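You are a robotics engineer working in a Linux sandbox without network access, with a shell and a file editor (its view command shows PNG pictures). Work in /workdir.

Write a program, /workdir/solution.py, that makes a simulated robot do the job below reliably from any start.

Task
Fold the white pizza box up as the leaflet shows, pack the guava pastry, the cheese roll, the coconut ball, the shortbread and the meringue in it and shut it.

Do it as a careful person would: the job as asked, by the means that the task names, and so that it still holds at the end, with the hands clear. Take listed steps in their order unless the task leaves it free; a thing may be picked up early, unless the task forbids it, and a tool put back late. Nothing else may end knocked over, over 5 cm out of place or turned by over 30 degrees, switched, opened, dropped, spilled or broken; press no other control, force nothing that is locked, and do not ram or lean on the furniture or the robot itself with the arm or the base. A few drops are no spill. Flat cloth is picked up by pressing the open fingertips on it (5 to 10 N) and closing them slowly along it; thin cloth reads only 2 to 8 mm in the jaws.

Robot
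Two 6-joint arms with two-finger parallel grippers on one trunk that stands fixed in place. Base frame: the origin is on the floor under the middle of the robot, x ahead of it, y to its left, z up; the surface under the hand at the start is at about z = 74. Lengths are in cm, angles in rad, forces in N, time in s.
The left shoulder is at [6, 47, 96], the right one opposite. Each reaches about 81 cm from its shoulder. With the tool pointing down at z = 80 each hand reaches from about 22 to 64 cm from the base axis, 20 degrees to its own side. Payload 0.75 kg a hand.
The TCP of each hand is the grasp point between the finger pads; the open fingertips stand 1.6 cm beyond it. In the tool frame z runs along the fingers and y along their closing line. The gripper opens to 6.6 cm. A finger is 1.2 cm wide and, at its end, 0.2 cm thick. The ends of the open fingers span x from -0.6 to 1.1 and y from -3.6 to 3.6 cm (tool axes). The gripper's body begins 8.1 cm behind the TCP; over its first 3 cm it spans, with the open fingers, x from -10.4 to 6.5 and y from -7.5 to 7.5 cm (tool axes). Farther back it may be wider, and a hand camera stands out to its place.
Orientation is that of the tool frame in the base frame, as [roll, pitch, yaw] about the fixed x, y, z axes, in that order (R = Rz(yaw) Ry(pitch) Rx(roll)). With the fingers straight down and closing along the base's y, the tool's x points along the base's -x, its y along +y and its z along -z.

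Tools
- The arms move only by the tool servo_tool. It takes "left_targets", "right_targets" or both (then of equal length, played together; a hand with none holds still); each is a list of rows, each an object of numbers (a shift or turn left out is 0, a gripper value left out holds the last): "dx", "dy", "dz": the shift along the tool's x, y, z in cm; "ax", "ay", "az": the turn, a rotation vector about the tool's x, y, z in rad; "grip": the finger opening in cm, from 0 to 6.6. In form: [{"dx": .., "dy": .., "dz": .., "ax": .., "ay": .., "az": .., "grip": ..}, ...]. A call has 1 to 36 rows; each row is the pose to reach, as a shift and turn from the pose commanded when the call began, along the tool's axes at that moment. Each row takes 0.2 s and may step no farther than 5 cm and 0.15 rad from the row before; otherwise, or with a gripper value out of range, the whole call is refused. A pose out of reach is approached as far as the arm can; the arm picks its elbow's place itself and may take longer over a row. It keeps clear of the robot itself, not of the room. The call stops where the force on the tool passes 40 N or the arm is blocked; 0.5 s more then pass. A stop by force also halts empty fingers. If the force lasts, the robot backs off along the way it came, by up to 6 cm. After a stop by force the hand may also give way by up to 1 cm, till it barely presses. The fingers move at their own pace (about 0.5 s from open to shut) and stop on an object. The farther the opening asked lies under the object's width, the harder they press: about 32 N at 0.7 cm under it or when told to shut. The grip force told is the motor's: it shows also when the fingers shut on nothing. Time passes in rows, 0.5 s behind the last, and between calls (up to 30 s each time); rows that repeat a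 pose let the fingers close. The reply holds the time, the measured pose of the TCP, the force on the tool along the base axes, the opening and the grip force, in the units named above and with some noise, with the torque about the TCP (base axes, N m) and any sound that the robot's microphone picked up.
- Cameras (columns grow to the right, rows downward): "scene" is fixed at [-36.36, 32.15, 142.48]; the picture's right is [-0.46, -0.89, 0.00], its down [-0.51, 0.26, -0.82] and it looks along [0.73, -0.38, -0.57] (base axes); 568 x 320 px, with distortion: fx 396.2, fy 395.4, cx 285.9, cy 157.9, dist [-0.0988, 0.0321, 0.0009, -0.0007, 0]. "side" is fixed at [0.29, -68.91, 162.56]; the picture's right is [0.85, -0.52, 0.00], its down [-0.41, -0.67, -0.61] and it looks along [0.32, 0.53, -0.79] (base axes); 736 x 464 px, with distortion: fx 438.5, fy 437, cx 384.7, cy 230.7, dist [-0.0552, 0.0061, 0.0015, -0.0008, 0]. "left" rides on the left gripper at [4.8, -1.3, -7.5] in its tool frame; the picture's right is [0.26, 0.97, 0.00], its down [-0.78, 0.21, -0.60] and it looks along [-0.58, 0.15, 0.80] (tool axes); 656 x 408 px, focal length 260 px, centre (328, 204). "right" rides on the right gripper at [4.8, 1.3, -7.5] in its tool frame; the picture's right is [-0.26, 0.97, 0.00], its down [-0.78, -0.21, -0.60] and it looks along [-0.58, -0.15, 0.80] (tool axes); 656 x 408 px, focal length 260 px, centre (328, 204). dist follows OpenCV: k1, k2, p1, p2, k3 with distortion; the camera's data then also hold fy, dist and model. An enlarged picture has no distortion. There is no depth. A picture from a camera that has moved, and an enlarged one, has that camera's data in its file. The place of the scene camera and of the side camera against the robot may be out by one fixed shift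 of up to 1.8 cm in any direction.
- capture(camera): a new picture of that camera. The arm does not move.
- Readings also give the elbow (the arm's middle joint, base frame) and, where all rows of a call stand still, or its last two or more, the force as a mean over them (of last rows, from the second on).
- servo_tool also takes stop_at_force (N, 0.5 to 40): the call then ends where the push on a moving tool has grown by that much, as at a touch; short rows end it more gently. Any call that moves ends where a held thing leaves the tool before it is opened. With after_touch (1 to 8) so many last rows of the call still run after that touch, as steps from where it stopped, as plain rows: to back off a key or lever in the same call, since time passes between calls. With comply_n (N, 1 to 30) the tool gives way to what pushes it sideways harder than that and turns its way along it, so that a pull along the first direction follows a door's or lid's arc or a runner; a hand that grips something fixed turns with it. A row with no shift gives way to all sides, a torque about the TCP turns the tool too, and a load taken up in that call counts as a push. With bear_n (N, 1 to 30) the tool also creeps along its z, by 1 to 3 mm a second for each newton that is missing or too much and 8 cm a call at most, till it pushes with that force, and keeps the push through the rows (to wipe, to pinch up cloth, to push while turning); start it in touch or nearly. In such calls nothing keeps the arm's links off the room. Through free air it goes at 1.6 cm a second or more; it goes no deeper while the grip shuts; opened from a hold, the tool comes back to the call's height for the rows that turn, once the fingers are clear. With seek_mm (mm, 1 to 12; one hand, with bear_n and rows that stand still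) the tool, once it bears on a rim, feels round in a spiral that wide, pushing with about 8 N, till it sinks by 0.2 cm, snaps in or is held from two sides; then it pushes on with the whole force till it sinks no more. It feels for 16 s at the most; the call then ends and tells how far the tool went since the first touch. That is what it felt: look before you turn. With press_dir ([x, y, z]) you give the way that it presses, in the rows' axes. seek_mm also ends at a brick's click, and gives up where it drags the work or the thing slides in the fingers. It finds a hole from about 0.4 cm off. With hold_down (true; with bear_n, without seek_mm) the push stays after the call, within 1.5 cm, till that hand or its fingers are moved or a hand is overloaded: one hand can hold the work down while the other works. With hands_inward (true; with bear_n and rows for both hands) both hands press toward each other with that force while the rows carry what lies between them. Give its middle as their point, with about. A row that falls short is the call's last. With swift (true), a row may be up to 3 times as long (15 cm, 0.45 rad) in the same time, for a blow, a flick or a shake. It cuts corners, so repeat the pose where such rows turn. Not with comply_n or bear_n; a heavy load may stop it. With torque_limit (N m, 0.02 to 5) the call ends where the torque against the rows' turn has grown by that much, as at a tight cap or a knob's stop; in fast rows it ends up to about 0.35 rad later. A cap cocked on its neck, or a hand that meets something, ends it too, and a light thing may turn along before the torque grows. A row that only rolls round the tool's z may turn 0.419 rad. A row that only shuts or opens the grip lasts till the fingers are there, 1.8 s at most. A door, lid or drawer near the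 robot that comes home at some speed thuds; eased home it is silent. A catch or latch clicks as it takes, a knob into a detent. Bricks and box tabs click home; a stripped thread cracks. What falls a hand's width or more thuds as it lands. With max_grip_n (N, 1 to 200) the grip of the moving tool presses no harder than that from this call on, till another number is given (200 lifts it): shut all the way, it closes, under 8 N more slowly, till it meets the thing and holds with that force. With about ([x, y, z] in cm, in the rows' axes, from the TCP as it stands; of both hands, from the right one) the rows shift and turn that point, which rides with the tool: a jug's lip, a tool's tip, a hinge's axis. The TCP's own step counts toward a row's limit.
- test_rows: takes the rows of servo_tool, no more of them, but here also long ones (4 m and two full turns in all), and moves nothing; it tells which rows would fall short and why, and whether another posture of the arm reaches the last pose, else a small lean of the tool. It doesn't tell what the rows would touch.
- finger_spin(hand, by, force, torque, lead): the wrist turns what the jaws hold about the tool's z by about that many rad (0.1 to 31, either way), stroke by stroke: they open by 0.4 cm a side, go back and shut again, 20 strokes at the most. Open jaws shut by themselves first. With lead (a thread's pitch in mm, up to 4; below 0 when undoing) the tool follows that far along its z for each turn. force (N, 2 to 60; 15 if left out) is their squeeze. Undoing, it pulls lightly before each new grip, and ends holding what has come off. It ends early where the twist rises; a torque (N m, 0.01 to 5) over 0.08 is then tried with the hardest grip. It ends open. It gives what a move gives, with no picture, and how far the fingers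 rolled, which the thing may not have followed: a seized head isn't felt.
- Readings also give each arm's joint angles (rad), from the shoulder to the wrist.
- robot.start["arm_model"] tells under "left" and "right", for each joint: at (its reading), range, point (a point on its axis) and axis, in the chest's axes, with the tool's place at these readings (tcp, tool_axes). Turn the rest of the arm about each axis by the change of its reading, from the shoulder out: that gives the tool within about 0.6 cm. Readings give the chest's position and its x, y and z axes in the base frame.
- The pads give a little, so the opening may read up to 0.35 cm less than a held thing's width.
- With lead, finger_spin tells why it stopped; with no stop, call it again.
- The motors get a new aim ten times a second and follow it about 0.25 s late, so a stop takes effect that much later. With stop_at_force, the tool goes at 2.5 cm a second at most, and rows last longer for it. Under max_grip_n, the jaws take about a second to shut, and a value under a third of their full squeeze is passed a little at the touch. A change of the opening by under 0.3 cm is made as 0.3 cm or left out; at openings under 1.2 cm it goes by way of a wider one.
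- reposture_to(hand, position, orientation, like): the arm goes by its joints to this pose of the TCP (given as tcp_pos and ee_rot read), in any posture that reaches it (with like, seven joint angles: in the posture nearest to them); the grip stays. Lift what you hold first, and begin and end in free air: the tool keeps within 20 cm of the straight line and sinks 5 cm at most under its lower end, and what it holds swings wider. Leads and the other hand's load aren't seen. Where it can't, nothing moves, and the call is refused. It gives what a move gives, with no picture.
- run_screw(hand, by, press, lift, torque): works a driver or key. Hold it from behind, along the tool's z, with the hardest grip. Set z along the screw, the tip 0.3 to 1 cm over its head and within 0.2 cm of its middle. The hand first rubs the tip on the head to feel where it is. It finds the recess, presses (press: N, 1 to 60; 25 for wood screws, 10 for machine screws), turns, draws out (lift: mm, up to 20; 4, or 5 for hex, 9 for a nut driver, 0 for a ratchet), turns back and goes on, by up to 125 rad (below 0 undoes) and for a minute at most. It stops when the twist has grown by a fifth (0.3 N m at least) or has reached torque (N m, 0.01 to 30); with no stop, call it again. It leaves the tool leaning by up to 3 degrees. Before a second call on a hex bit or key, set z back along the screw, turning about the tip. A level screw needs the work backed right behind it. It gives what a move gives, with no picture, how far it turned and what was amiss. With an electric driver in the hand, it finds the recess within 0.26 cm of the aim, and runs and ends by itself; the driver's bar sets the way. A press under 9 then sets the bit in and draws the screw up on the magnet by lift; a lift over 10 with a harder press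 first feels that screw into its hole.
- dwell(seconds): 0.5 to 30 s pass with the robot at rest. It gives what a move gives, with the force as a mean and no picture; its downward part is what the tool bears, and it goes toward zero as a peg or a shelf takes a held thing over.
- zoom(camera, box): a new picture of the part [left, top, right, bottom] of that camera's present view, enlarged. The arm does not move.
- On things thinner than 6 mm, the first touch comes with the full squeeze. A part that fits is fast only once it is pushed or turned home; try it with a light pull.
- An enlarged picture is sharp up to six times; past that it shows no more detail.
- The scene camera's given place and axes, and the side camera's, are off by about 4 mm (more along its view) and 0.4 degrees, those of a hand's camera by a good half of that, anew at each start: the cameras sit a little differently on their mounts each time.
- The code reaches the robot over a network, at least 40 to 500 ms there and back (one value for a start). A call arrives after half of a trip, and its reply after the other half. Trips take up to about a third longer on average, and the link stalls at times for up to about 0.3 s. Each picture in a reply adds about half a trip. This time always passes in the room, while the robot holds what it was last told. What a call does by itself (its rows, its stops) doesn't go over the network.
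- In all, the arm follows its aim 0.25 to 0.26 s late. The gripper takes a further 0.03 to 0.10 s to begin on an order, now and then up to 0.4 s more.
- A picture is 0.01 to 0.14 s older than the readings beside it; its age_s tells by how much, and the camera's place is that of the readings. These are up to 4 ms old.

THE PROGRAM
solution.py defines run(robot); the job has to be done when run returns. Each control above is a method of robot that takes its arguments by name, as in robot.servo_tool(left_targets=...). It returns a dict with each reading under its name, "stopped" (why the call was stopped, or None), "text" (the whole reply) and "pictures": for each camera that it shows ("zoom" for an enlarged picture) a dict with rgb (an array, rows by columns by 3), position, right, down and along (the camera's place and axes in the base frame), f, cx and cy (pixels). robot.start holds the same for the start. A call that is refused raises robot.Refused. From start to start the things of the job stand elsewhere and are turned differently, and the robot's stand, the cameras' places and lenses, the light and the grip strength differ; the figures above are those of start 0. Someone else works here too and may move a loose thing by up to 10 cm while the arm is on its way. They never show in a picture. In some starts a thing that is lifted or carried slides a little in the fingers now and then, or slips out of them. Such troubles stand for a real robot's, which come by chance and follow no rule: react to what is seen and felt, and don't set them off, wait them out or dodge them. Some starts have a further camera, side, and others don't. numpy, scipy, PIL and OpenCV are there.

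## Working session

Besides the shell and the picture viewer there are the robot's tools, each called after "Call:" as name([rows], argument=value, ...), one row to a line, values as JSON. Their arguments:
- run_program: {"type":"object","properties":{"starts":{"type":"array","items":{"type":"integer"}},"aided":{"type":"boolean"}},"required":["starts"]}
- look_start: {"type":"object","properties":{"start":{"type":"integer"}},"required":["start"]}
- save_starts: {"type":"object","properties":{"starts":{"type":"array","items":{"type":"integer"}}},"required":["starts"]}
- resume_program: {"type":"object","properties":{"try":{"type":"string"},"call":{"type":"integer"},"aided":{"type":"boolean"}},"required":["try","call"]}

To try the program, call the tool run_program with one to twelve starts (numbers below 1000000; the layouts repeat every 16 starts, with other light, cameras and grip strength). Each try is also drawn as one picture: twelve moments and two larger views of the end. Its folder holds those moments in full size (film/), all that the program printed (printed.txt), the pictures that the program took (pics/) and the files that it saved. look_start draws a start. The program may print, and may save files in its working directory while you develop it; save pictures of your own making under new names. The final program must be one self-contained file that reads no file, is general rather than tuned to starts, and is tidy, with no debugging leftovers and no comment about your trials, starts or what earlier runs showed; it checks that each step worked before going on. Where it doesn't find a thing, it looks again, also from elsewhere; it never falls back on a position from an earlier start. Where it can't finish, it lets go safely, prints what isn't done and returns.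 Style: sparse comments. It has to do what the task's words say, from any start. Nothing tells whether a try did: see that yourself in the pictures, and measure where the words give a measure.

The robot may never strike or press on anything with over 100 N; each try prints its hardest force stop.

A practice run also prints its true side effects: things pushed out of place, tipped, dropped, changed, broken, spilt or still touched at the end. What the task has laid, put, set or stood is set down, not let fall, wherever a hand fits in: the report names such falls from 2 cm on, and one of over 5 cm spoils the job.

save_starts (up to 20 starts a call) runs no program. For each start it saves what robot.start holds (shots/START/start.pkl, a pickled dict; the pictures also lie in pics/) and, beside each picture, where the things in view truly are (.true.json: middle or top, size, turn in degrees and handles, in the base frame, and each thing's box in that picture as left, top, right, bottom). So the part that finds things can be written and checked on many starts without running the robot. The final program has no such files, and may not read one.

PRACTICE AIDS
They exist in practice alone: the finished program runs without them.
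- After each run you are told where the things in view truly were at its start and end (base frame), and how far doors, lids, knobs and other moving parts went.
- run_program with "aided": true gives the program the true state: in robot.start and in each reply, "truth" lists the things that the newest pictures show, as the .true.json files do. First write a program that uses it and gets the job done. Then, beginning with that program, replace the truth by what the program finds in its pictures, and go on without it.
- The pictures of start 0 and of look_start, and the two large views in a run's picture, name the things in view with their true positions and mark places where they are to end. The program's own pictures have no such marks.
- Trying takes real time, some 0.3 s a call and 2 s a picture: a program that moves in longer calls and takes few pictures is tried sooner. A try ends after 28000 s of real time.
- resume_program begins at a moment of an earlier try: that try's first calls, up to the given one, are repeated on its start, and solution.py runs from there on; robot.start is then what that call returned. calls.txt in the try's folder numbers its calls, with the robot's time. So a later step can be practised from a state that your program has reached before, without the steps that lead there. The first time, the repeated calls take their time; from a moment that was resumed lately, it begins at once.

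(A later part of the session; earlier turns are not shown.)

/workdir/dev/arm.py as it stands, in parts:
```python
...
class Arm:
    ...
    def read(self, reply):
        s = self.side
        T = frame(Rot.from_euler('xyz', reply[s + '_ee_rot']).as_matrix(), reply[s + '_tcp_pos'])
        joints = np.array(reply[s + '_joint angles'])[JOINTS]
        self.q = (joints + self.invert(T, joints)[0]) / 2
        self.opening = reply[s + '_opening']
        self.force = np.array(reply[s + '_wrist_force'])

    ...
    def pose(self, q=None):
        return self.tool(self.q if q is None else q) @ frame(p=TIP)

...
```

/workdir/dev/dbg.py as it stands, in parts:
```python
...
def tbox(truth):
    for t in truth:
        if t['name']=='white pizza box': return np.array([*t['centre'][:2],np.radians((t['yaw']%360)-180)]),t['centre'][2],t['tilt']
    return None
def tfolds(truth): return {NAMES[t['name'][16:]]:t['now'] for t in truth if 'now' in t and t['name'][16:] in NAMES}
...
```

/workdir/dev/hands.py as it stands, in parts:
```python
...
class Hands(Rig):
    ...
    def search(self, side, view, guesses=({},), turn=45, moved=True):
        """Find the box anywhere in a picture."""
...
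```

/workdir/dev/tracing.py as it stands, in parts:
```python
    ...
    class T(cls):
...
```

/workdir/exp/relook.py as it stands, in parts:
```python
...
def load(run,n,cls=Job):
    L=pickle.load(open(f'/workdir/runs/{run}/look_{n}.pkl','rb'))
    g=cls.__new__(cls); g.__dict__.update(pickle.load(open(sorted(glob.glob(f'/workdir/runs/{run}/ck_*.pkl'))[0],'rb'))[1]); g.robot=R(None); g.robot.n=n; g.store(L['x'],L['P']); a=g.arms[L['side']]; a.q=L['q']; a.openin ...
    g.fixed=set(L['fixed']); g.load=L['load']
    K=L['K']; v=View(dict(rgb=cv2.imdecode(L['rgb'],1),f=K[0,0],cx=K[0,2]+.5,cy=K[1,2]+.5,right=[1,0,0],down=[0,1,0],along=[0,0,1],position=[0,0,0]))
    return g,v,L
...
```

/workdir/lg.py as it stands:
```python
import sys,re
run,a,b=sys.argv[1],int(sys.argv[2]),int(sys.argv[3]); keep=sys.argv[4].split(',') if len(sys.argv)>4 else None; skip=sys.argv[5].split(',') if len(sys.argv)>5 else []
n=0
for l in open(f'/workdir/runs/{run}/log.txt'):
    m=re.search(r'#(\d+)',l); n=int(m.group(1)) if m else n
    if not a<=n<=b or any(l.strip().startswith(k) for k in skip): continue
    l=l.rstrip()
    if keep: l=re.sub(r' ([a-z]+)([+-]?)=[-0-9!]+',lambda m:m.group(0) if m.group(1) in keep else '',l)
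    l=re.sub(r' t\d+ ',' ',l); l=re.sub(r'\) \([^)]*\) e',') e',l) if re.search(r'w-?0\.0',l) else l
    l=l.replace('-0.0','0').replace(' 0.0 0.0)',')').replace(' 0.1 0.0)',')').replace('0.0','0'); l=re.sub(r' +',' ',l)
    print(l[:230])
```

View /workdir/v.png

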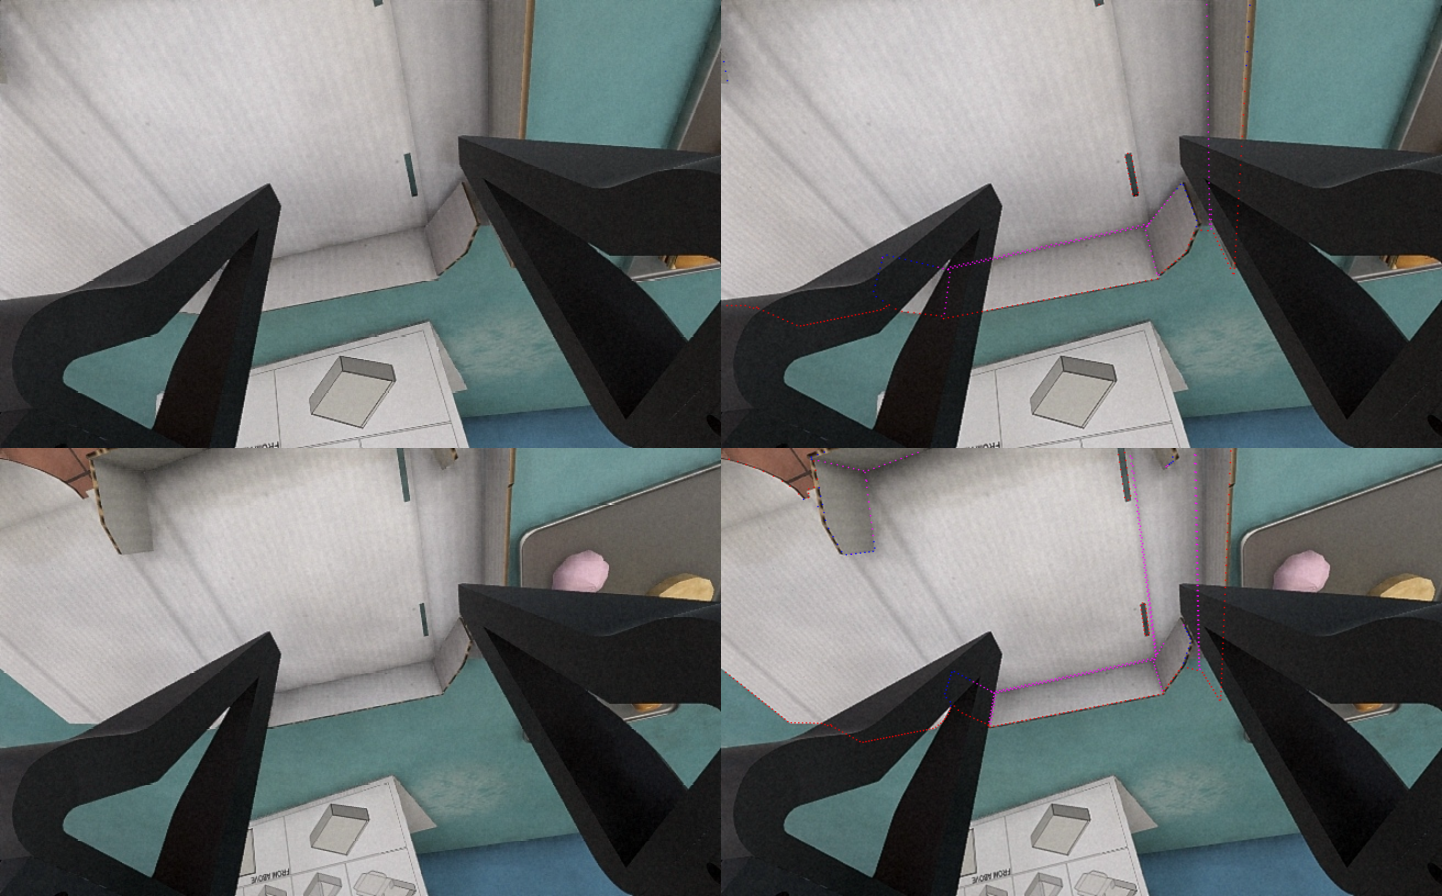

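```bash
cd /workdir; cat > rl.py <<'EOF'
import sys,re
# compact roll timeline: tag:front/top/inner
for run in sys.argv[1:]:
    run,*rng=run.split('@'); a,b=map(int,rng[0].split('-')) if rng else (0,9999)
    out=[]; on=False; bel={'front':0,'top':0,'inner':0}; last=None; tr={}
    for l in open(f'/workdir/runs/{run if "_" in run else "051_start"+run}/log.txt'):
        if l.startswith('DONE folding the ears') or rng: on=True
        if l.startswith('DONE rolling'): out.append('DONE'); break
        m=re.search(r'#(\d+)',l)
        if not on or not m or not a<=int(m.group(1))<=b: continue
        kv=dict(re.findall(r' ([a-z]+[+-]?)=([-0-9!]+)',l))
        if l.startswith('   ok'):
            for k in bel: bel[k]=kv[k].split('!')[0] if k in kv else bel[k]
            continue
        if l.startswith(' '): continue
        tag=l.split('#')[0].strip().replace(' ','')
        if tag.startswith(('close','dither','learn','eased','carried')) and 'click' not in l: continue
        if tag.startswith(('raised','tilt','sweep','flat')): out.append(('\n  ' if tag=='raised' else '')+f'#{m.group(1)}[{"/".join(map(str,bel.values()))}]')
        s=f"{kv.get('front',0)}/{kv.get('top',0)}/{kv.get('inner',0)}"
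        if tag.startswith('squeezed') and last==(s,): continue
        last=(s,); w=re.search(r' w([-0-9.]+)/',l).group(1)
        e=max(int(kv.get('fear+',0)),int(kv.get('fear-',0)))
        out.append(f'{tag[:2]+re.sub("[^0-9]","",tag[4:]) if not tag.startswith("sweep") else "sw"}:{s}'+(f'e{e}' if e>104 else '')+(f'w{float(w):.1f}' if tag.startswith('sq') else '')+('CLICK' if 'click' in l and 'heard' in l else ''))
    print(run,' '.join(out))
EOF
python3 rl.py 36 46 35 41@97-384 | cut -c1-900
```

```text
36 DO:0/0/0 #93[0/0/0] ti:0/40/15 up:0/16/0 #98[0/3/18] ti:0/62/13 up:0/28/0 #103[0/26/4] ti:0/102/11 up:0/52/0 #107[0/4/52] sw:0/123/8 up:0/64/0 #111[0/61/5] fl43:0/132/8 up:0/69/0 #119[0/65/5] ti:50/90/0 up:18/69/0 #125[25/58/5] ti:48/70/0 up:23/69/0 #131[29/58/5] ti:55/69/0 up:26/69/0 DO:26/69/0 
  #186[35/67/5] ra:76/61/0 po85:86/78/3e113 po120:81/90/19 po120:81/88/24 po120:84/88/27 re:85/89/29 po140:88/98/46 cl:88/97/55 sq:89/96/63w2.6 sq:90/86/76w2.5 sq:89/76/94w1.7 sq:90/72/108w1.0 sq7:90/70/108w1.1 to0:91/69/109 sq200:90/76/105w0.8 ea:90/89/90CLICK fr:89/89/90 DONE
46 DO:0/0/0 #86[0/0/0] ti:0/40/15 up:0/16/0 #91[0/14/3] ti:0/61/13 up:0/28/0 #96[0/26/3] ti:0/98/11 up:0/49/0 #100[0/46/3] sw:0/131/9 up:0/66/0 #104[0/63/5] fl45:0/151/9 up:0/76/0 #112[0/73/5] ti:48/91/0 up:18/77/0 DO:18/77/0 
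  #162[19/70/5] ra:70/68/0 po85:78/85/3e108 po120:73/94/12 po120:72/95/12 po120:72/95/12 po120:71/95/12 po120:68/96/11 po120:67/98/10 fr:39/73/0 sp:39/73/0 
  #217[41/68/-3] ra:87/58/0 po85:92/72/5e114 po120:88/98/20 re:88/98/20 po140:88/98/34 cl:88/97/40 sq:88/97/40w4.3 sq:89/97/39w4.3 sq:88/97/41w4.2 sq:88/97/41w4.2 sq:89/96/41w4.3 sq:88/96/42w4.1 sq:88/96/42w4.1 sq:90/86/52w4.2 sq:87/85/56w3.8 sq:90/74/67w3.8 sq:91/73/68w4.0 sq:88/67/79w3.5 sq:91/52/94w3.5 sq:91/53/93w3.6 sq:88/45/104w3.1 sq:91/41/108w3.3 sq:91/41/108w3.3 sq:89/36/115w2.9 sq:91/35/116w3.1 sq:91/35/116w3.1 sq:90/30/121w2.8 fr:53/49/64 sp:53/49/64 
  #260[49/67/54] ra:88/53/58 po85:88/53/58 po120:88/54/81 re:87/58/77 po140:88/58/88 cl:88/64/91 sq:89/72/95w2.1 sq:90/70/110w0.9 sq200:90/73/108w0.8 ea:90/80/100CLICK fr:90/80/99 DONE
35 DO:0/0/0 #91[0/0/0] ti:0/42/15 up:0/18/0 #96[0/16/0] ti:0/64/12 up:0/25/0 #101[0/22/3] ti:0/93/11 up:0/47/0 #105[0/44/3] sw:0/136/3 up:0/74/0 #113[0/71/5] ti:50/91/0 up:16/74/0 #119[26/61/5] ti:49/74/0 up:23/74/0 DO:23/74/0 
  #174[27/59/5] ra:82/64/0 po85:89/75/2e116 po120:84/91/22 po120:83/89/24 po120:90/98/20 re:88/97/26 po140:88/97/31 cl:88/97/37 sq:88/97/37w5.0 sq:88/97/37w5.0 sq:88/97/37w5.0 sq:88/97/37w5.0 sq:88/97/37w5.0 sq:88/97/37w5.0 sq:88/96/37w5.0 sq:88/96/37w5.0 sq:89/96/37w5.0 sq:89/96/37w5.0 sq:89/96/37w5.0 sq:89/96/37w5.0 sq:89/96/37w5.0 sq:89/96/37w5.0 sq:89/96/38w5.0 sq:89/96/37w4.9 sq:89/96/37w4.9 sq:89/96/38w4.9 sq:89/96/38w4.9 sq:89/96/38w4.9 sq:89/96/38w4.9 fr:49/74/18 sp:44/70/18 
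  #239[44/70/17] ra:87/53/17e105 po85:92/57/22e113 po120:88/96/31 re:87/96/25 po140:88/97/38 cl:88/96/41 sq:88/96/41w4.2 sq:89/96/40w4.3 sq:88/96/42w4.2 sq:88/96/42w4.2 sq:90/90/47w4.2 sq:87/84/58w3.8 sq:89/75/66w3.8 sq:91/69/72w3.9 sq:88/57/90w3.4 sq:91/46/100w3.4 sq:91/48/98w3.5 sq:89/38/112w3.0 sq:91/35/115w3.1 sq:91/36/114w3.1 sq:90/30/120w2.9 sq:91/31/120w3.0 sq:91/31/120w3.0 sq:90/27/124w2.8 sq:91/29/123w2.9 sq:91/29/123w2.9 sq:90/27/126w2.7 fr:54/44/68 sp:54/44/68 
  #282[55/38/76] ra:86/47/61 po85:85/47/61 po120:87/48/82 re:87/52/79 po140:88/56/90 cl:88/62/94 sq:90/70/105w2.0 sq:90/70/110w1.1 sq:90/70/110w0.9 sq200:90/72/108w0.9 sq7:90/79/101w0.9 to0:91/89/90CLICK sq200:90/91/90w0.8 fr:90/91/89 DONE
41 DO:0/0/0 #101[0/0/0] ti:0/43/15 up:0/15/0 #106[0/16/0] ti:0/63/12 up:0/30/0 #110[0/28/0] sw:0/110/12 up:0/58/0 #114[0/54/5] fl37:0/146/8 up:0/76/0 #122[0/72/5] ti:50/91/0 up:18/77/0 #128[23/67/5] ti:66/76/0 up:30/77/0 DO:30/77/0 
  #207[17/43/5] ra:39/105/-4 po85:39/106/-4 po120:39/113/-4 re:19/77/0 po140:18/77/0 cl:21/72/0 sq:30/73/0w3.0 sq:34/76/0w2.9 sq:30/76/0w2.6 sq:36/76/0w2.5 sq:40/76/0w2.5 sq:32/76/0w2.4 sq:40/76/0w2.4 sq:43/76/0w2.4 sq:33/76/0w2.4 sq:42/76/0w2.3 sq:46/76/0w2.3 sq:34/76/0w2.3 sq:45/76/0w2.2 sq:47/76/0w2.2 sq:34/76/0w2.2 sq:47/76/0w2.2 sq:47/76/0w2.2 sq:34/76/0w2.2 sq:47/76/0w2.2 sq:47/76/0w2.2 sq:34/76/0w2.2 fr:30/76/0 sp:30/76/0 
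  #266[52/44/20] ra:76/64/0 po85:86/75/0e114 po120:85/96/4e112 po120:82/93/14 po120:83/93/14 po120:81/93/14 po120:79/93/14 po120:79/84/5 fr:48/75/0 sp:48/75/0 
  #332[44/73/35] ra:94/55/0e112 po85:94/64/2e117 po120:94/70/6e123 po120:92/79/4e123 po120:92/78/5e122 po120:86/95/10 po120:90/98/39 re:87/93/22 po140:87/94/29 cl:88/94/34 sq:89/97/62w2.6 sq:89/94/65w2.6 sq:89/92/69w2.4 sq:89/90/72w2.4 sq:91/84/78w2.4 sq:89/76/94w1.7 sq:90/70/110w1.0 sq200:90/71/109w0.8 ea:90/82/98CLICK fr:90/82/98 DONE
```

```bash
cd /workdir; python3 - <<'EOF'
import re
s=open('rl.py').read()
s=s.replace("    print(run,' '.join(out))","""    o=[]
    for i,t in enumerate(out):
        if t.startswith('sq:') and all(u.startswith('sq:') for u in out[i-1:i+2]) and i%6: continue
        if t.startswith('sq') and not t.startswith('sq:') and out[i-1].startswith('sq') and not out[i-1].startswith('sq:') and 'CL' not in t: continue
        o.append(t)
    print(run,' '.join(o))""")
open('rl.py','w').write(s)
EOF
python3 rl.py 32@89-398 32@653-795 37@88-418 | cut -c1-700
```

```text
32 DO:0/0/0 #93[0/0/0] ti:0/42/15 up:0/17/0 #98[0/3/17] ti:0/62/12 up:0/29/0 #102[0/27/3] sw:0/134/7 up:0/68/0 #106[0/64/5] fl46:0/151/8 up:0/75/0 #114[0/72/5] ti:50/91/0 up:18/76/0 DO:18/76/0 
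  #167[32/55/5] ra:79/64/0 po85:89/74/0e118 po120:84/91/21 po120:83/89/25 po120:86/92/25 re:86/92/27 po140:86/91/29 cl:86/89/32 sq:85/87/34w4.6 sq:84/85/36w4.6 sq:72/45/11w1.3 sq:78/37/10w1.1 sq:68/36/10w1.0 sq200:70/35/10w1.0 to0:38/89/16 sq200:39/89/16w3.3 to5:27/94/12 sq200:28/95/12w2.9 to8:28/91/13 sq200:29/92/12w2.7 fr:35/76/15 sp:35/76/15 
  #263[-3/89/97] ra:37/88/14 po85:37/90/13 po120:37/91/15 re:17/77/17 po140:16/77/17 cl:22/72/16 sq:30/66/16w2.2 sq:30/54/13w0.3 sq200:30/56/13w0.3 to0:14/64/15 sq200:10/69/18w0.2 to5:0/65/16 sq200:0/66/22w0.4 to8:0/64/16 sq200:0/62/21w0.5 fr:13/61/16 sp:13/61/16 
  #328[7/31/53] ra:31/93/17 fr:13/75/18 sp:13/75/18 
  #343[57/73/42] ra:38/76/18 po85:37/79/18 po120:18/90/20 re:10/74/18 po140:0/74/18 cl:0/70/15 sq:8/72/15w2.2 sq:4/80/13w0.2 sq200:6/83/12w0.2 to0:0/92/22 sq200:0/98/14w0.9 to5:0/94/22 sq200:0/100/12w1.0 to8:16/76/14 sq200:12/78/10w0.3 fr:14/75/14 sp:14/75/14 TR:14/75/14 DONE
32 sp:20/76/18 TR:20/76/18 
  #667[32/35/37] ra:81/60/16 po85:86/60/18e109 po120:84/86/28 re:85/89/28 po140:85/88/35 cl:86/85/50 sq:86/83/52w4.1 sq:87/81/54w4.1 sq:91/43/102w3.1 sq:91/35/114w2.9 sq:90/30/123w2.5 fr:53/46/64 sp:53/46/64 
  #710[57/45/59] ra:86/46/57 po85:86/46/57 po120:87/44/78 re:87/48/78 po140:88/48/88 cl:88/48/100 sq:89/45/106w2.8 sq:90/40/113w2.6 sq:91/36/123w2.2 sq:91/35/124w2.4 sq:90/34/126w2.1 fr:89/40/119 sp:52/47/67 
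  #753[56/35/76] ra:87/47/60 po85:87/47/60 po120:87/44/76 re:87/48/78 po140:88/48/89 cl:88/53/95 sq:89/54/101w2.6 sq:90/40/118w2.3 sq:90/70/110w1.0 sq7:90/70/108w1.1 to0:90/70/110 sq200:90/72/108w1.1 sq12:90/80/100w1.2CLICK fr:90/80/99 DONE
37 DO:0/0/0 #92[0/0/0] ti:0/42/15 up:0/15/0 #97[0/14/3] ti:0/54/13 up:0/24/0 #102[0/24/3] ti:0/90/11 up:0/47/0 #106[0/44/3] sw:0/129/9 up:0/67/0 #110[0/64/5] fl45:0/152/8 up:0/78/0 #118[0/73/5] ti:49/92/0 up:19/78/0 #124[32/58/5] ti:53/78/0 up:25/78/0 DO:25/78/0 
  #199[35/69/5] ra:79/65/0 TR30294865:79/65/0 
  #216[33/74/5] ra:78/63/0 po85:83/78/0e110 po120:81/94/12 po120:78/94/11 po120:80/94/10 po120:78/95/10 po120:80/95/10 po120:82/94/10 fr:35/78/0 sp:35/78/0 
  #269[56/-7/57] ra:80/60/0 po85:80/71/0 po120:81/98/3e105 po120:74/98/5 po120:77/98/5 po120:75/98/5 po120:81/97/4 po120:85/96/4 fr:33/78/0 sp:33/78/0 
  #324[53/29/29] ra:86/59/0 po85:87/68/0e107 po120:87/98/10 po120:83/94/10 po120:87/97/11 po120:83/94/10 po120:87/98/10 po120:90/98/8 fr:39/78/0 sp:39/78/0 
  #373[66/33/72] ra:78/60/0 po85:79/70/0 po120:81/98/2e107 po120:77/98/5 po120:79/98/4 po120:73/100/3 po120:69/102/2 po120:67/102/3 fr:50/75/0 sp:50/75/0 TR:50/75/0
```

```bash
cd /workdir; python3 lg.py 051_start37 196 200 front,top,inner,fear,side | cut -c1-260; python3 lg.py 051_start37 322 340 front,top,inner,fear,side; echo; python3 lg.py 051_start36 184 214 front,top,inner,fear,side dither
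```

```text
 NO r #197 n137 s0.71 u1 at(35.2 -21.0 -2.7) off(0.2 -0.6 0.3) front=33!17 top=68!77 inner=5!0 side+=80!83 side-=74!77
 ok r #197 n143 s0.88 u1 at(35.2 -21.1 -2.6) off(0.2 -0.7 0.4) front=35!17 top=69!77 inner=5!0 side+=80!83 side-=74!77
raised #199 r (3.9 10.8 4.2) (3.9 7.2 0.2) e(-0.1 0 -0.2) F(-1 1 22) w5.30/0 box(35.0 -21.0 -3.0) front=79 top=65 fear+=96 side+=72 fear-=97 side-=71
TROUBLE rolling the front wall in: OutOfReach('left hand: [30.2 -9.4 86.5]') #199 r (3.9 10.8 4.2) (3.9 7.2 0.2) e(-0.1 0 -0.2) F(-1 1 22) w5.30/0 box(35.0 -21.0 -3.0) front=79 top=65 fear+=96 side+=72 fear-=97 side-=71
 ok r #322 n182 s0.93 u1 at(35.9 -21.2 1.0) off(0.3 -0.6 0) front=53!34 top=29!78 inner=29!-1 fear-=76!67
raised #324 r (4.0 10.6 4.3) (4.1 6.8 0.2) e(0 -0.3 -0.2) F(-0 1 21) w5.62/0 box(35.6 -20.7 1.0) fear+=98 front=86 top=59 side+=77 fear-=101 side-=73
poke 85 #326 l (-5.5 5.8 6.3) e(0 0.1 0) F(-3 11 6) w00/26 box(35.6 -20.7 1.0) fear+=102 front=87 top=68 fear-=107 side+=80 side-=76
dither 98 #328 l (-5.5 5.6 5.9) e(0 0 -0.3) F(3 -7 1) w00/25 box(35.6 -20.7 1.0) fear+=101 front=87 top=80 fear-=110 side+=85 side-=83
dither 102 #329 l (-5.5 5.5 5.7) e(0 -0.1 -0.2) F(2 -8 1) w00/26 box(35.6 -20.7 1.0) fear+=102 front=88 top=83 fear-=112 side+=87 side-=85
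dither 106 #330 l (-5.4 5.6 5.3) e(0.1 0.1 -0.5) F(4 -9 -1) w00/26 box(35.6 -20.7 1.0) fear+=89 inner=2 fear-=104 front=86 top=96 side+=90 side-=91
dither 110 #331 l (-5.5 5.5 5.2) e(0 0 -0.4) F(2 -10 1) w00/26 box(35.6 -20.7 1.0) fear+=89 inner=4 fear-=91 front=86 top=97 side+=90 side-=90
dither 112 #332 l (-5.4 5.5 5.1) e(0.1 -0.1 -0.4) F(3 -10 -1) w00/26 box(35.6 -20.7 1.0) fear+=89 inner=4 fear-=89 front=87 top=97 side-=90 side+=90
poke 120 #333 l (-5.4 5.2 4.8) e(0.1 -0.4 0.8) F(-3 4 9) w00/26 box(35.6 -20.7 1.0) fear+=90 inner=10 fear-=90 front=87 top=98 side-=90 side+=90
dither 106 #335 l (-5.8 5.4 5.2) e(-0.3 -0.1 -0.6) F(2 -9 -2) w00/26 box(35.6 -20.7 1.0) fear+=89 inner=3 fear-=89 top=97 front=86 side-=90 side+=90
dither 110 #336 l (-5.8 5.3 5.3) e(-0.3 -0.2 -0.4) F(2 -10 -0) w00/26 box(35.6 -20.7 1.0) fear+=89 inner=4 fear-=89 top=96 front=85 side-=90 side+=90
dither 113 #337 l (-5.6 5.3 5.2) e(-0.1 -0.2 -0.3) F(2 -9 0) w00/26 box(35.6 -20.7 1.0) fear+=89 inner=5 fear-=89 front=85 top=96 side-=90 side+=90
dither 114 #338 l (-5.6 5.3 5.2) e(-0.1 -0.2 -0.3) F(2 -9 0) w00/26 box(35.6 -20.7 1.0) fear+=89 inner=6 fear-=89 front=84 top=96 side-=90 side+=90
poke 120 #339 l (-5.5 5.2 5.1) e(0 -0.4 1.0) F(-5 11 14) w00/26 box(35.6 -20.7 1.0) fear+=89 inner=10 fear-=89 front=83 top=94 side-=90 side+=90

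 ok r #184 n131 s0.94 u0 at(34.9 -20.9 -2.5) off(-0.8 -0.9 -1.5) front=35!17 inner=5!1
raised #186 r (3.7 11.0 4.1) (3.7 7.4 0.2) e(-0.3 0.2 -0.2) F(4 6 19) w5.35/0 box(35.7 -20.6 -2.0) front=76 top=61 fear+=91 side+=68 fear-=88 side-=73
poke 85 #188 l (-5.5 5.3 6.3) e(0 -0.2 0.3) F(-4 9 7) w00/24 box(35.7 -20.6 -2.0) front=86 top=78 inner=3 fear+=113 fear-=108 side-=82 side+=79
poke 120 #195 l (-5.3 5.1 4.7) e(0.2 -0.5 1.0) F(-3 7 12) w00/24 box(35.6 -20.7 -2.0) inner=19 front=81 fear+=89 top=90 fear-=89 side-=90 side+=90
poke 120 #201 l (-5.4 5.1 4.6) e(0.1 -0.4 0.9) F(-4 9 13) w00/23 box(35.6 -20.7 -2.0) inner=24 front=81 fear+=89 top=88 fear-=89 side-=90 side+=90
poke 120 #207 l (-5.5 4.9 4.2) e(0 -0.6 0.6) F(-3 4 10) w00/24 box(35.6 -20.7 -2.0) inner=27 front=84 fear+=89 top=88 fear-=89 side-=90 side+=90
regrasp #208 r (3.7 10.5 0.1) (3.7 3.9 0.1) e(-0.3 -0.2 -0.2) F(1 -1 22) w6.60/0 box(35.6 -19.5 -3.0) inner=29 fear+=89 front=85 fear-=89 top=89 side-=90 side+=90
poke 140 #209 l (-5.4 6.3 1.8) e(0.1 0.3 -0.9) F(-2 5 4) w00/23 box(35.6 -19.5 -3.0) fear-=90 inner=46 fear+=90 front=88 top=98 side-=90 side+=90
closing #210 r (4.1 9.7 0.7) (4.1 6.5 0.7) e(0.1 0 0) F(-5 -7 3) w3.18/6 box(35.3 -19.8 -7.0) fear-=90 inner=55 front=88 fear+=90 top=97 side-=90 side+=90
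squeeze #212 r (3.9 9.8 0.8) (3.9 7.2 0.6) e(-0.1 0.2 0.1) F(5 6 1) w2.64/19 box(35.4 -19.8 -5.0) inner=63 front=89 fear+=90 top=96 fear-=90 side+=90 side-=90
squeeze #213 r (3.9 9.8 1.0) (3.9 7.3 0.6) e(-0.1 -0.1 0.1) F(3 4 3) w2.50/28 box(35.4 -19.8 -5.0) inner=76 front=90 fear+=90 top=86 fear-=90 side+=89 side-=89
squeeze #214 r (4.1 9.8 0.8) (4.1 8.1 0.8) e(0.1 0.2 0.3) F(-7 -7 5) w1.71/10 box(35.8 -19.9 -4.0) inner=94 front=89 fear+=90 top=76 fear-=90 side+=88 side-=88
```

```bash
cd /workdir; python3 lg.py 051_start37 340 366 front,top,inner,fear,side dither; python3 lg.py 051_start41 332 372 front,top,inner,fear,side dither | grep -E "poke|regr|clos"; python3 lg.py 051_start46 162 225 front,top,inner,fear,side dither | grep -E "raised|poke|regr|clos" | head -12; sed -n 330,336p runs/051_start37/calls.txt | cut -c1-300
```

```text
poke 120 #345 l (-5.5 5.2 4.8) e(0 -0.5 0.8) F(-3 4 9) w00/26 box(35.6 -20.7 1.0) fear+=90 inner=11 fear-=90 front=87 top=97 side-=90 side+=90
poke 120 #351 l (-5.7 5.2 5.1) e(-0.2 -0.5 1.1) F(-5 11 15) w00/25 box(35.6 -20.8 1.0) fear+=89 inner=10 fear-=89 top=94 front=83 side-=90 side+=90
poke 120 #358 l (-5.4 5.1 4.8) e(0.1 -0.5 0.8) F(-2 5 9) w00/26 box(35.6 -20.8 1.0) fear+=90 inner=10 fear-=90 front=87 top=98 side-=90 side+=90
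poke 120 #364 l (-5.5 5.0 4.8) e(0 -0.6 0.7) F(-1 -2 8) w00/26 box(35.6 -20.8 1.0) fear+=90 inner=8 fear-=90 front=90 top=98 side-=90 side+=90
free #366 r (4.0 13.5 6.9) (4.0 6.9 7.0) e(0 -0.2 -0.3) F(0 0 -4) w6.60/0 box(35.4 -22.7 1.0) top=78 fear+=76 front=39 fear-=70 side+=81 side-=76
poke 85 #334 l (-5.4 5.6 6.6) e(0.1 0 0.4) F(-6 13 5) w00/18 box(34.7 -20.7 -3.0) front=94 top=64 inner=2 fear+=117 fear-=116 side-=79 side+=78
poke 120 #341 l (-5.1 4.8 6.0) e(0.4 -0.7 2.2) F(-4 8 15) w00/18 box(34.7 -20.8 -3.0) inner=6 front=94 top=70 fear+=123 fear-=123 side-=81 side+=81
poke 120 #347 l (-5.1 4.9 5.7) e(0.4 -0.7 1.9) F(-5 7 12) w00/19 box(34.7 -20.9 -3.0) inner=4 fear+=123 top=79 front=92 fear-=122 side-=85 side+=85
poke 120 #353 l (-5.0 5.0 5.7) e(0.5 -0.5 1.9) F(-7 14 14) w00/19 box(34.7 -20.9 -3.0) inner=5 fear+=121 top=78 front=92 fear-=122 side-=85 side+=85
poke 120 #359 l (-5.2 5.3 4.7) e(0.3 -0.3 0.9) F(-5 9 8) w00/19 box(34.8 -21.0 -2.0) inner=10 fear+=96 front=86 top=95 fear-=89 side-=90 side+=91
poke 120 #366 l (-5.8 6.0 2.8) e(-0.3 0.4 -1.0) F(-3 4 5) w00/19 box(34.8 -20.9 -3.0 0.1 1.0) fear-=90 inner=39 fear+=90 top=98 front=90 side-=90 side+=90
regrasp #367 r (4.3 11.6 1.6) (4.3 5.1 1.4) e(0.3 1.0 1.2) F(1 2 3) w6.60/1 box(34.7 -18.5 -12.0) inner=22 front=87 top=93 side-=89 fear+=89 fear-=89 side+=89
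poke 140 #368 l (-6.1 6.9 1.1) e(-0.6 0.8 -1.6) F(-6 8 6) w00/19 box(34.5 -18.4 -14.0) inner=29 front=87 top=94 fear+=90 side-=89 fear-=90 side+=89
closing #369 r (5.1 11.6 2.7) (5.0 6.5 2.5) e(1.0 0.9 2.0) F(-1 -2 -3) w5.12/20 box(34.9 -18.3 -16.0 0.9 5.0) inner=34 front=88 top=94 fear+=90 side-=90 fear-=90 side+=90
raised #162 r (3.8 11.3 4.0) (3.9 7.9 0.4) e(-0.1 0 0) F(4 8 20) w4.88/4 box(34.0 -22.0 -4.0) front=70 top=68 fear+=85 side+=70 fear-=84 side-=72
poke 85 #164 l (-5.3 5.2 6.4) e(0) F(2 -5 1) w00/23 box(34.1 -22.1 -4.0) front=78 fear+=108 top=85 inner=3 fear-=106 side-=82 side+=81 stopped in row 14 (right hand): the held thing left the tool; the commanded pose is now the mea
poke 120 #171 l (-5.2 5.2 5.4) e(0.3 -0.4 1.8) F(-4 10 16) w00/23 box(34.2 -22.3 -3.0) fear+=89 front=73 inner=12 top=94 fear-=90 side-=90 side+=90
poke 120 #177 l (-5.2 5.1 5.4) e(0.3 -0.4 1.8) F(-5 10 14) w00/22 box(34.3 -22.4 -3.0) fear+=89 front=72 top=95 inner=12 fear-=89 side-=90 side+=90
poke 120 #183 l (-5.2 5.1 5.4) e(0.3 -0.4 1.8) F(-5 10 15) w00/23 box(34.2 -22.4 -3.0) fear+=89 front=72 top=95 inner=12 fear-=89 side-=90 side+=90
poke 120 #189 l (-5.2 5.1 5.5) e(0.3 -0.4 1.8) F(-4 8 14) w00/22 box(34.2 -22.3 -3.0) fear+=89 front=71 top=95 inner=12 fear-=89 side-=90 side+=90
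poke 120 #196 l (-5.2 5.1 5.6) e(0.3 -0.4 1.9) F(-5 9 16) w00/23 box(34.2 -22.5 -3.0) fear+=89 front=68 inner=11 top=96 fear-=89 side-=90 side+=90
poke 120 #202 l (-5.3 5.1 5.6) e(0.2 -0.4 2.0) F(-4 10 15) w00/22 box(34.2 -22.7 -3.0) fear+=89 front=67 inner=10 top=98 fear-=90 side-=90 side+=90
raised #217 r (4.4 10.5 4.4) (4.3 6.8 0.4) e(0.3 -0.2 -0.1) F(5 4 14) w5.38/0 box(34.0 -21.7 -3.0) fear+=103 front=87 top=58 side+=74 fear-=101 side-=76
poke 85 #219 l (-5.7 5.4 6.1) e(-0.2 -0.1 0.3) F(-7 15 10) w00/23 box(34.1 -21.8 -3.0) fear+=114 front=92 top=72 inner=5 fear-=112 side-=84 side+=83
330 980.0 s servo_tool
331 982.4 s servo_tool
332 984.8 s servo_tool
333 986.7 s servo_tool
334 988.1 s servo_tool
335 990.5 s servo_tool
336 992.9 s servo_tool
```

```bash
cd /workdir
cat > exp/ds.py <<'EOF'
# dataset of looks with the truth carried along from all looks and state lines
import sys; sys.path[:0]=['/workdir/dev','/workdir/exp']
from relook import *
def looks(run):
    out=[]
    for f in sorted(glob.glob(f'/workdir/runs/{run}/look_*.pkl'),key=lambda f:int(f[:-4].split('_')[-1])):
        n=int(f[:-4].split('_')[-1]); L=pickle.load(open(f,'rb')); g,v,L=load(run,n); T=inv(g.box())@g.arms[L['side']].pose()
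        out.append(dict(run=run,n=n,side=L['side'],truth=tfolds(L['truth']),box=tbox(L['truth']),tip=T[:3,3],yaw=np.degrees(np.arctan2(T[1,0],T[0,0]))%360-180,lean=np.degrees(np.arccos(-T[2,2]))))
    return out
if __name__=='__main__':
    from multiprocessing import Pool
    D=sum(Pool(2).map(looks,[r.split('/')[-1] for r in sorted(glob.glob('/workdir/runs/051_start*'))]),[]); pickle.dump(D,open('/workdir/exp/ds.pkl','wb')); print(len(D))
    for d in D:
        if d['side']=='right' and abs(abs(d['yaw'])-90)<12 and d['tip'][2]>17 and d['n']>100 and d['lean']<5: print(d['run'][-2:]+'@'+str(d['n']),[round(d['truth'].get(k,-99)) for k in('front','top','inner')],end='; ')
EOF
python3 exp/ds.py; python3 exp/relook.py 38@138 37@368 35@232
```

```text
1273
32@143 [16, 75, 0]; 32@249 [35, 76, 15]; 32@318 [13, 61, 16]; 32@333 [13, 75, 18]; 32@398 [14, 75, 14]; 32@467 [13, 75, 15]; 32@598 [23, 76, 18]; 32@653 [20, 76, 18]; 32@706 [53, 46, 64]; 32@749 [52, 47, 67]; 34@189 [27, 55, -1]; 34@267 [10, 66, 1]; 34@332 [1, 54, 0]; 34@395 [1, 53, 0]; 34@460 [1, 53, 0]; 34@536 [1, 53, 0]; 34@608 [1, 53, 0]; 34@673 [1, 47, 0]; 34@740 [1, 27, -99]; 34@807 [0, 27, -1]; 34@868 [0, 22, -1]; 34@940 [1, 23, -1]; 35@150 [15, 74, 1]; 35@225 [48, 70, 18]; 35@278 [54, 44, 68]; 36@162 [17, 68, 1]; 36@599 [-99, -99, -99]; 37@153 [17, 77, 0]; 37@175 [17, 77, 0]; 37@261 [35, 78, 1]; 37@314 [33, 78, -1]; 37@369 [39, 78, 1]; 37@418 [50, 75, 0]; 37@477 [47, 78, -1]; 37@526 [45, 78, 4]; 37@575 [51, 78, 5]; 37@649 [52, 42, 69]; 38@138 [17, 76, 1]; 38@282 [8, -99, -1]; 38@357 [8, 62, -1]; 38@422 [8, 57, 0]; 38@491 [7, 47, -1]; 38@562 [7, 48, -1]; 38@641 [7, 48, -1]; 38@704 [7, 48, -1]; 38@775 [7, 48, 0]; 38@850 [7, 48, 0]; 39@144 [18, 77, 1]; 39@211 [25, 77, -1]; 39@303 [11, 87, 0]; 39@372 [11, 87, 0]; 39@453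 [11, 90, 0]; 39@481 [22, 91, 1]; 39@555 [12, 88, 0]; 39@636 [12, 88, 0]; 41@161 [22, 76, 1]; 41@183 [22, 76, 1]; 41@312 [48, 75, 1]; 41@624 [-99, -99, -99]; 44@153 [18, 76, 0]; 44@299 [8, -99, 0]; 44@425 [0, 59, 0]; 44@497 [0, 59, 0]; 44@629 [0, 59, 0]; 44@688 [0, 59, 0]; 44@757 [0, 32, -1]; 44@829 [0, 32, -1]; 46@138 [16, 76, 0]; 46@207 [39, 73, 0]; 46@256 [53, 49, 64]; 46@533 [-99, 81, -99];    NO r #138 n273 s0.33 u2 at(35.7 -22.1 -2.6) off(0.4 -0.5 0.4) front=42!17 top=64!76 inner=5!1 bear+=65
0.2 ['inner', 'side-']Traceback (most recent call last):
  File "/workdir/exp/relook.py", line 22, in <module>
    run,n=a.split('@'); g,v,L=load(run if '_' in run else '051_start'+run,int(n),traced(Job)); t=time.time()
                              ~~~~^^^^^^^^^^^^^^^^^^^^^^^^^^^^^^^^^^^^^^^^^^^^^^^^^^^^^^^^^^^
  File "/workdir/exp/relook.py", line 10, in load
    L=pickle.load(open(f'/workdir/runs/{run}/look_{n}.pkl','rb'))
                  ~~~~^^^^^^^^^^^^^^^^^^^^^^^^^^^^^^^^^^^^^^^^^^
FileNotFoundError: [Errno 2] No such file or directory: '/workdir/runs/051_start37/look_368.pkl'
```

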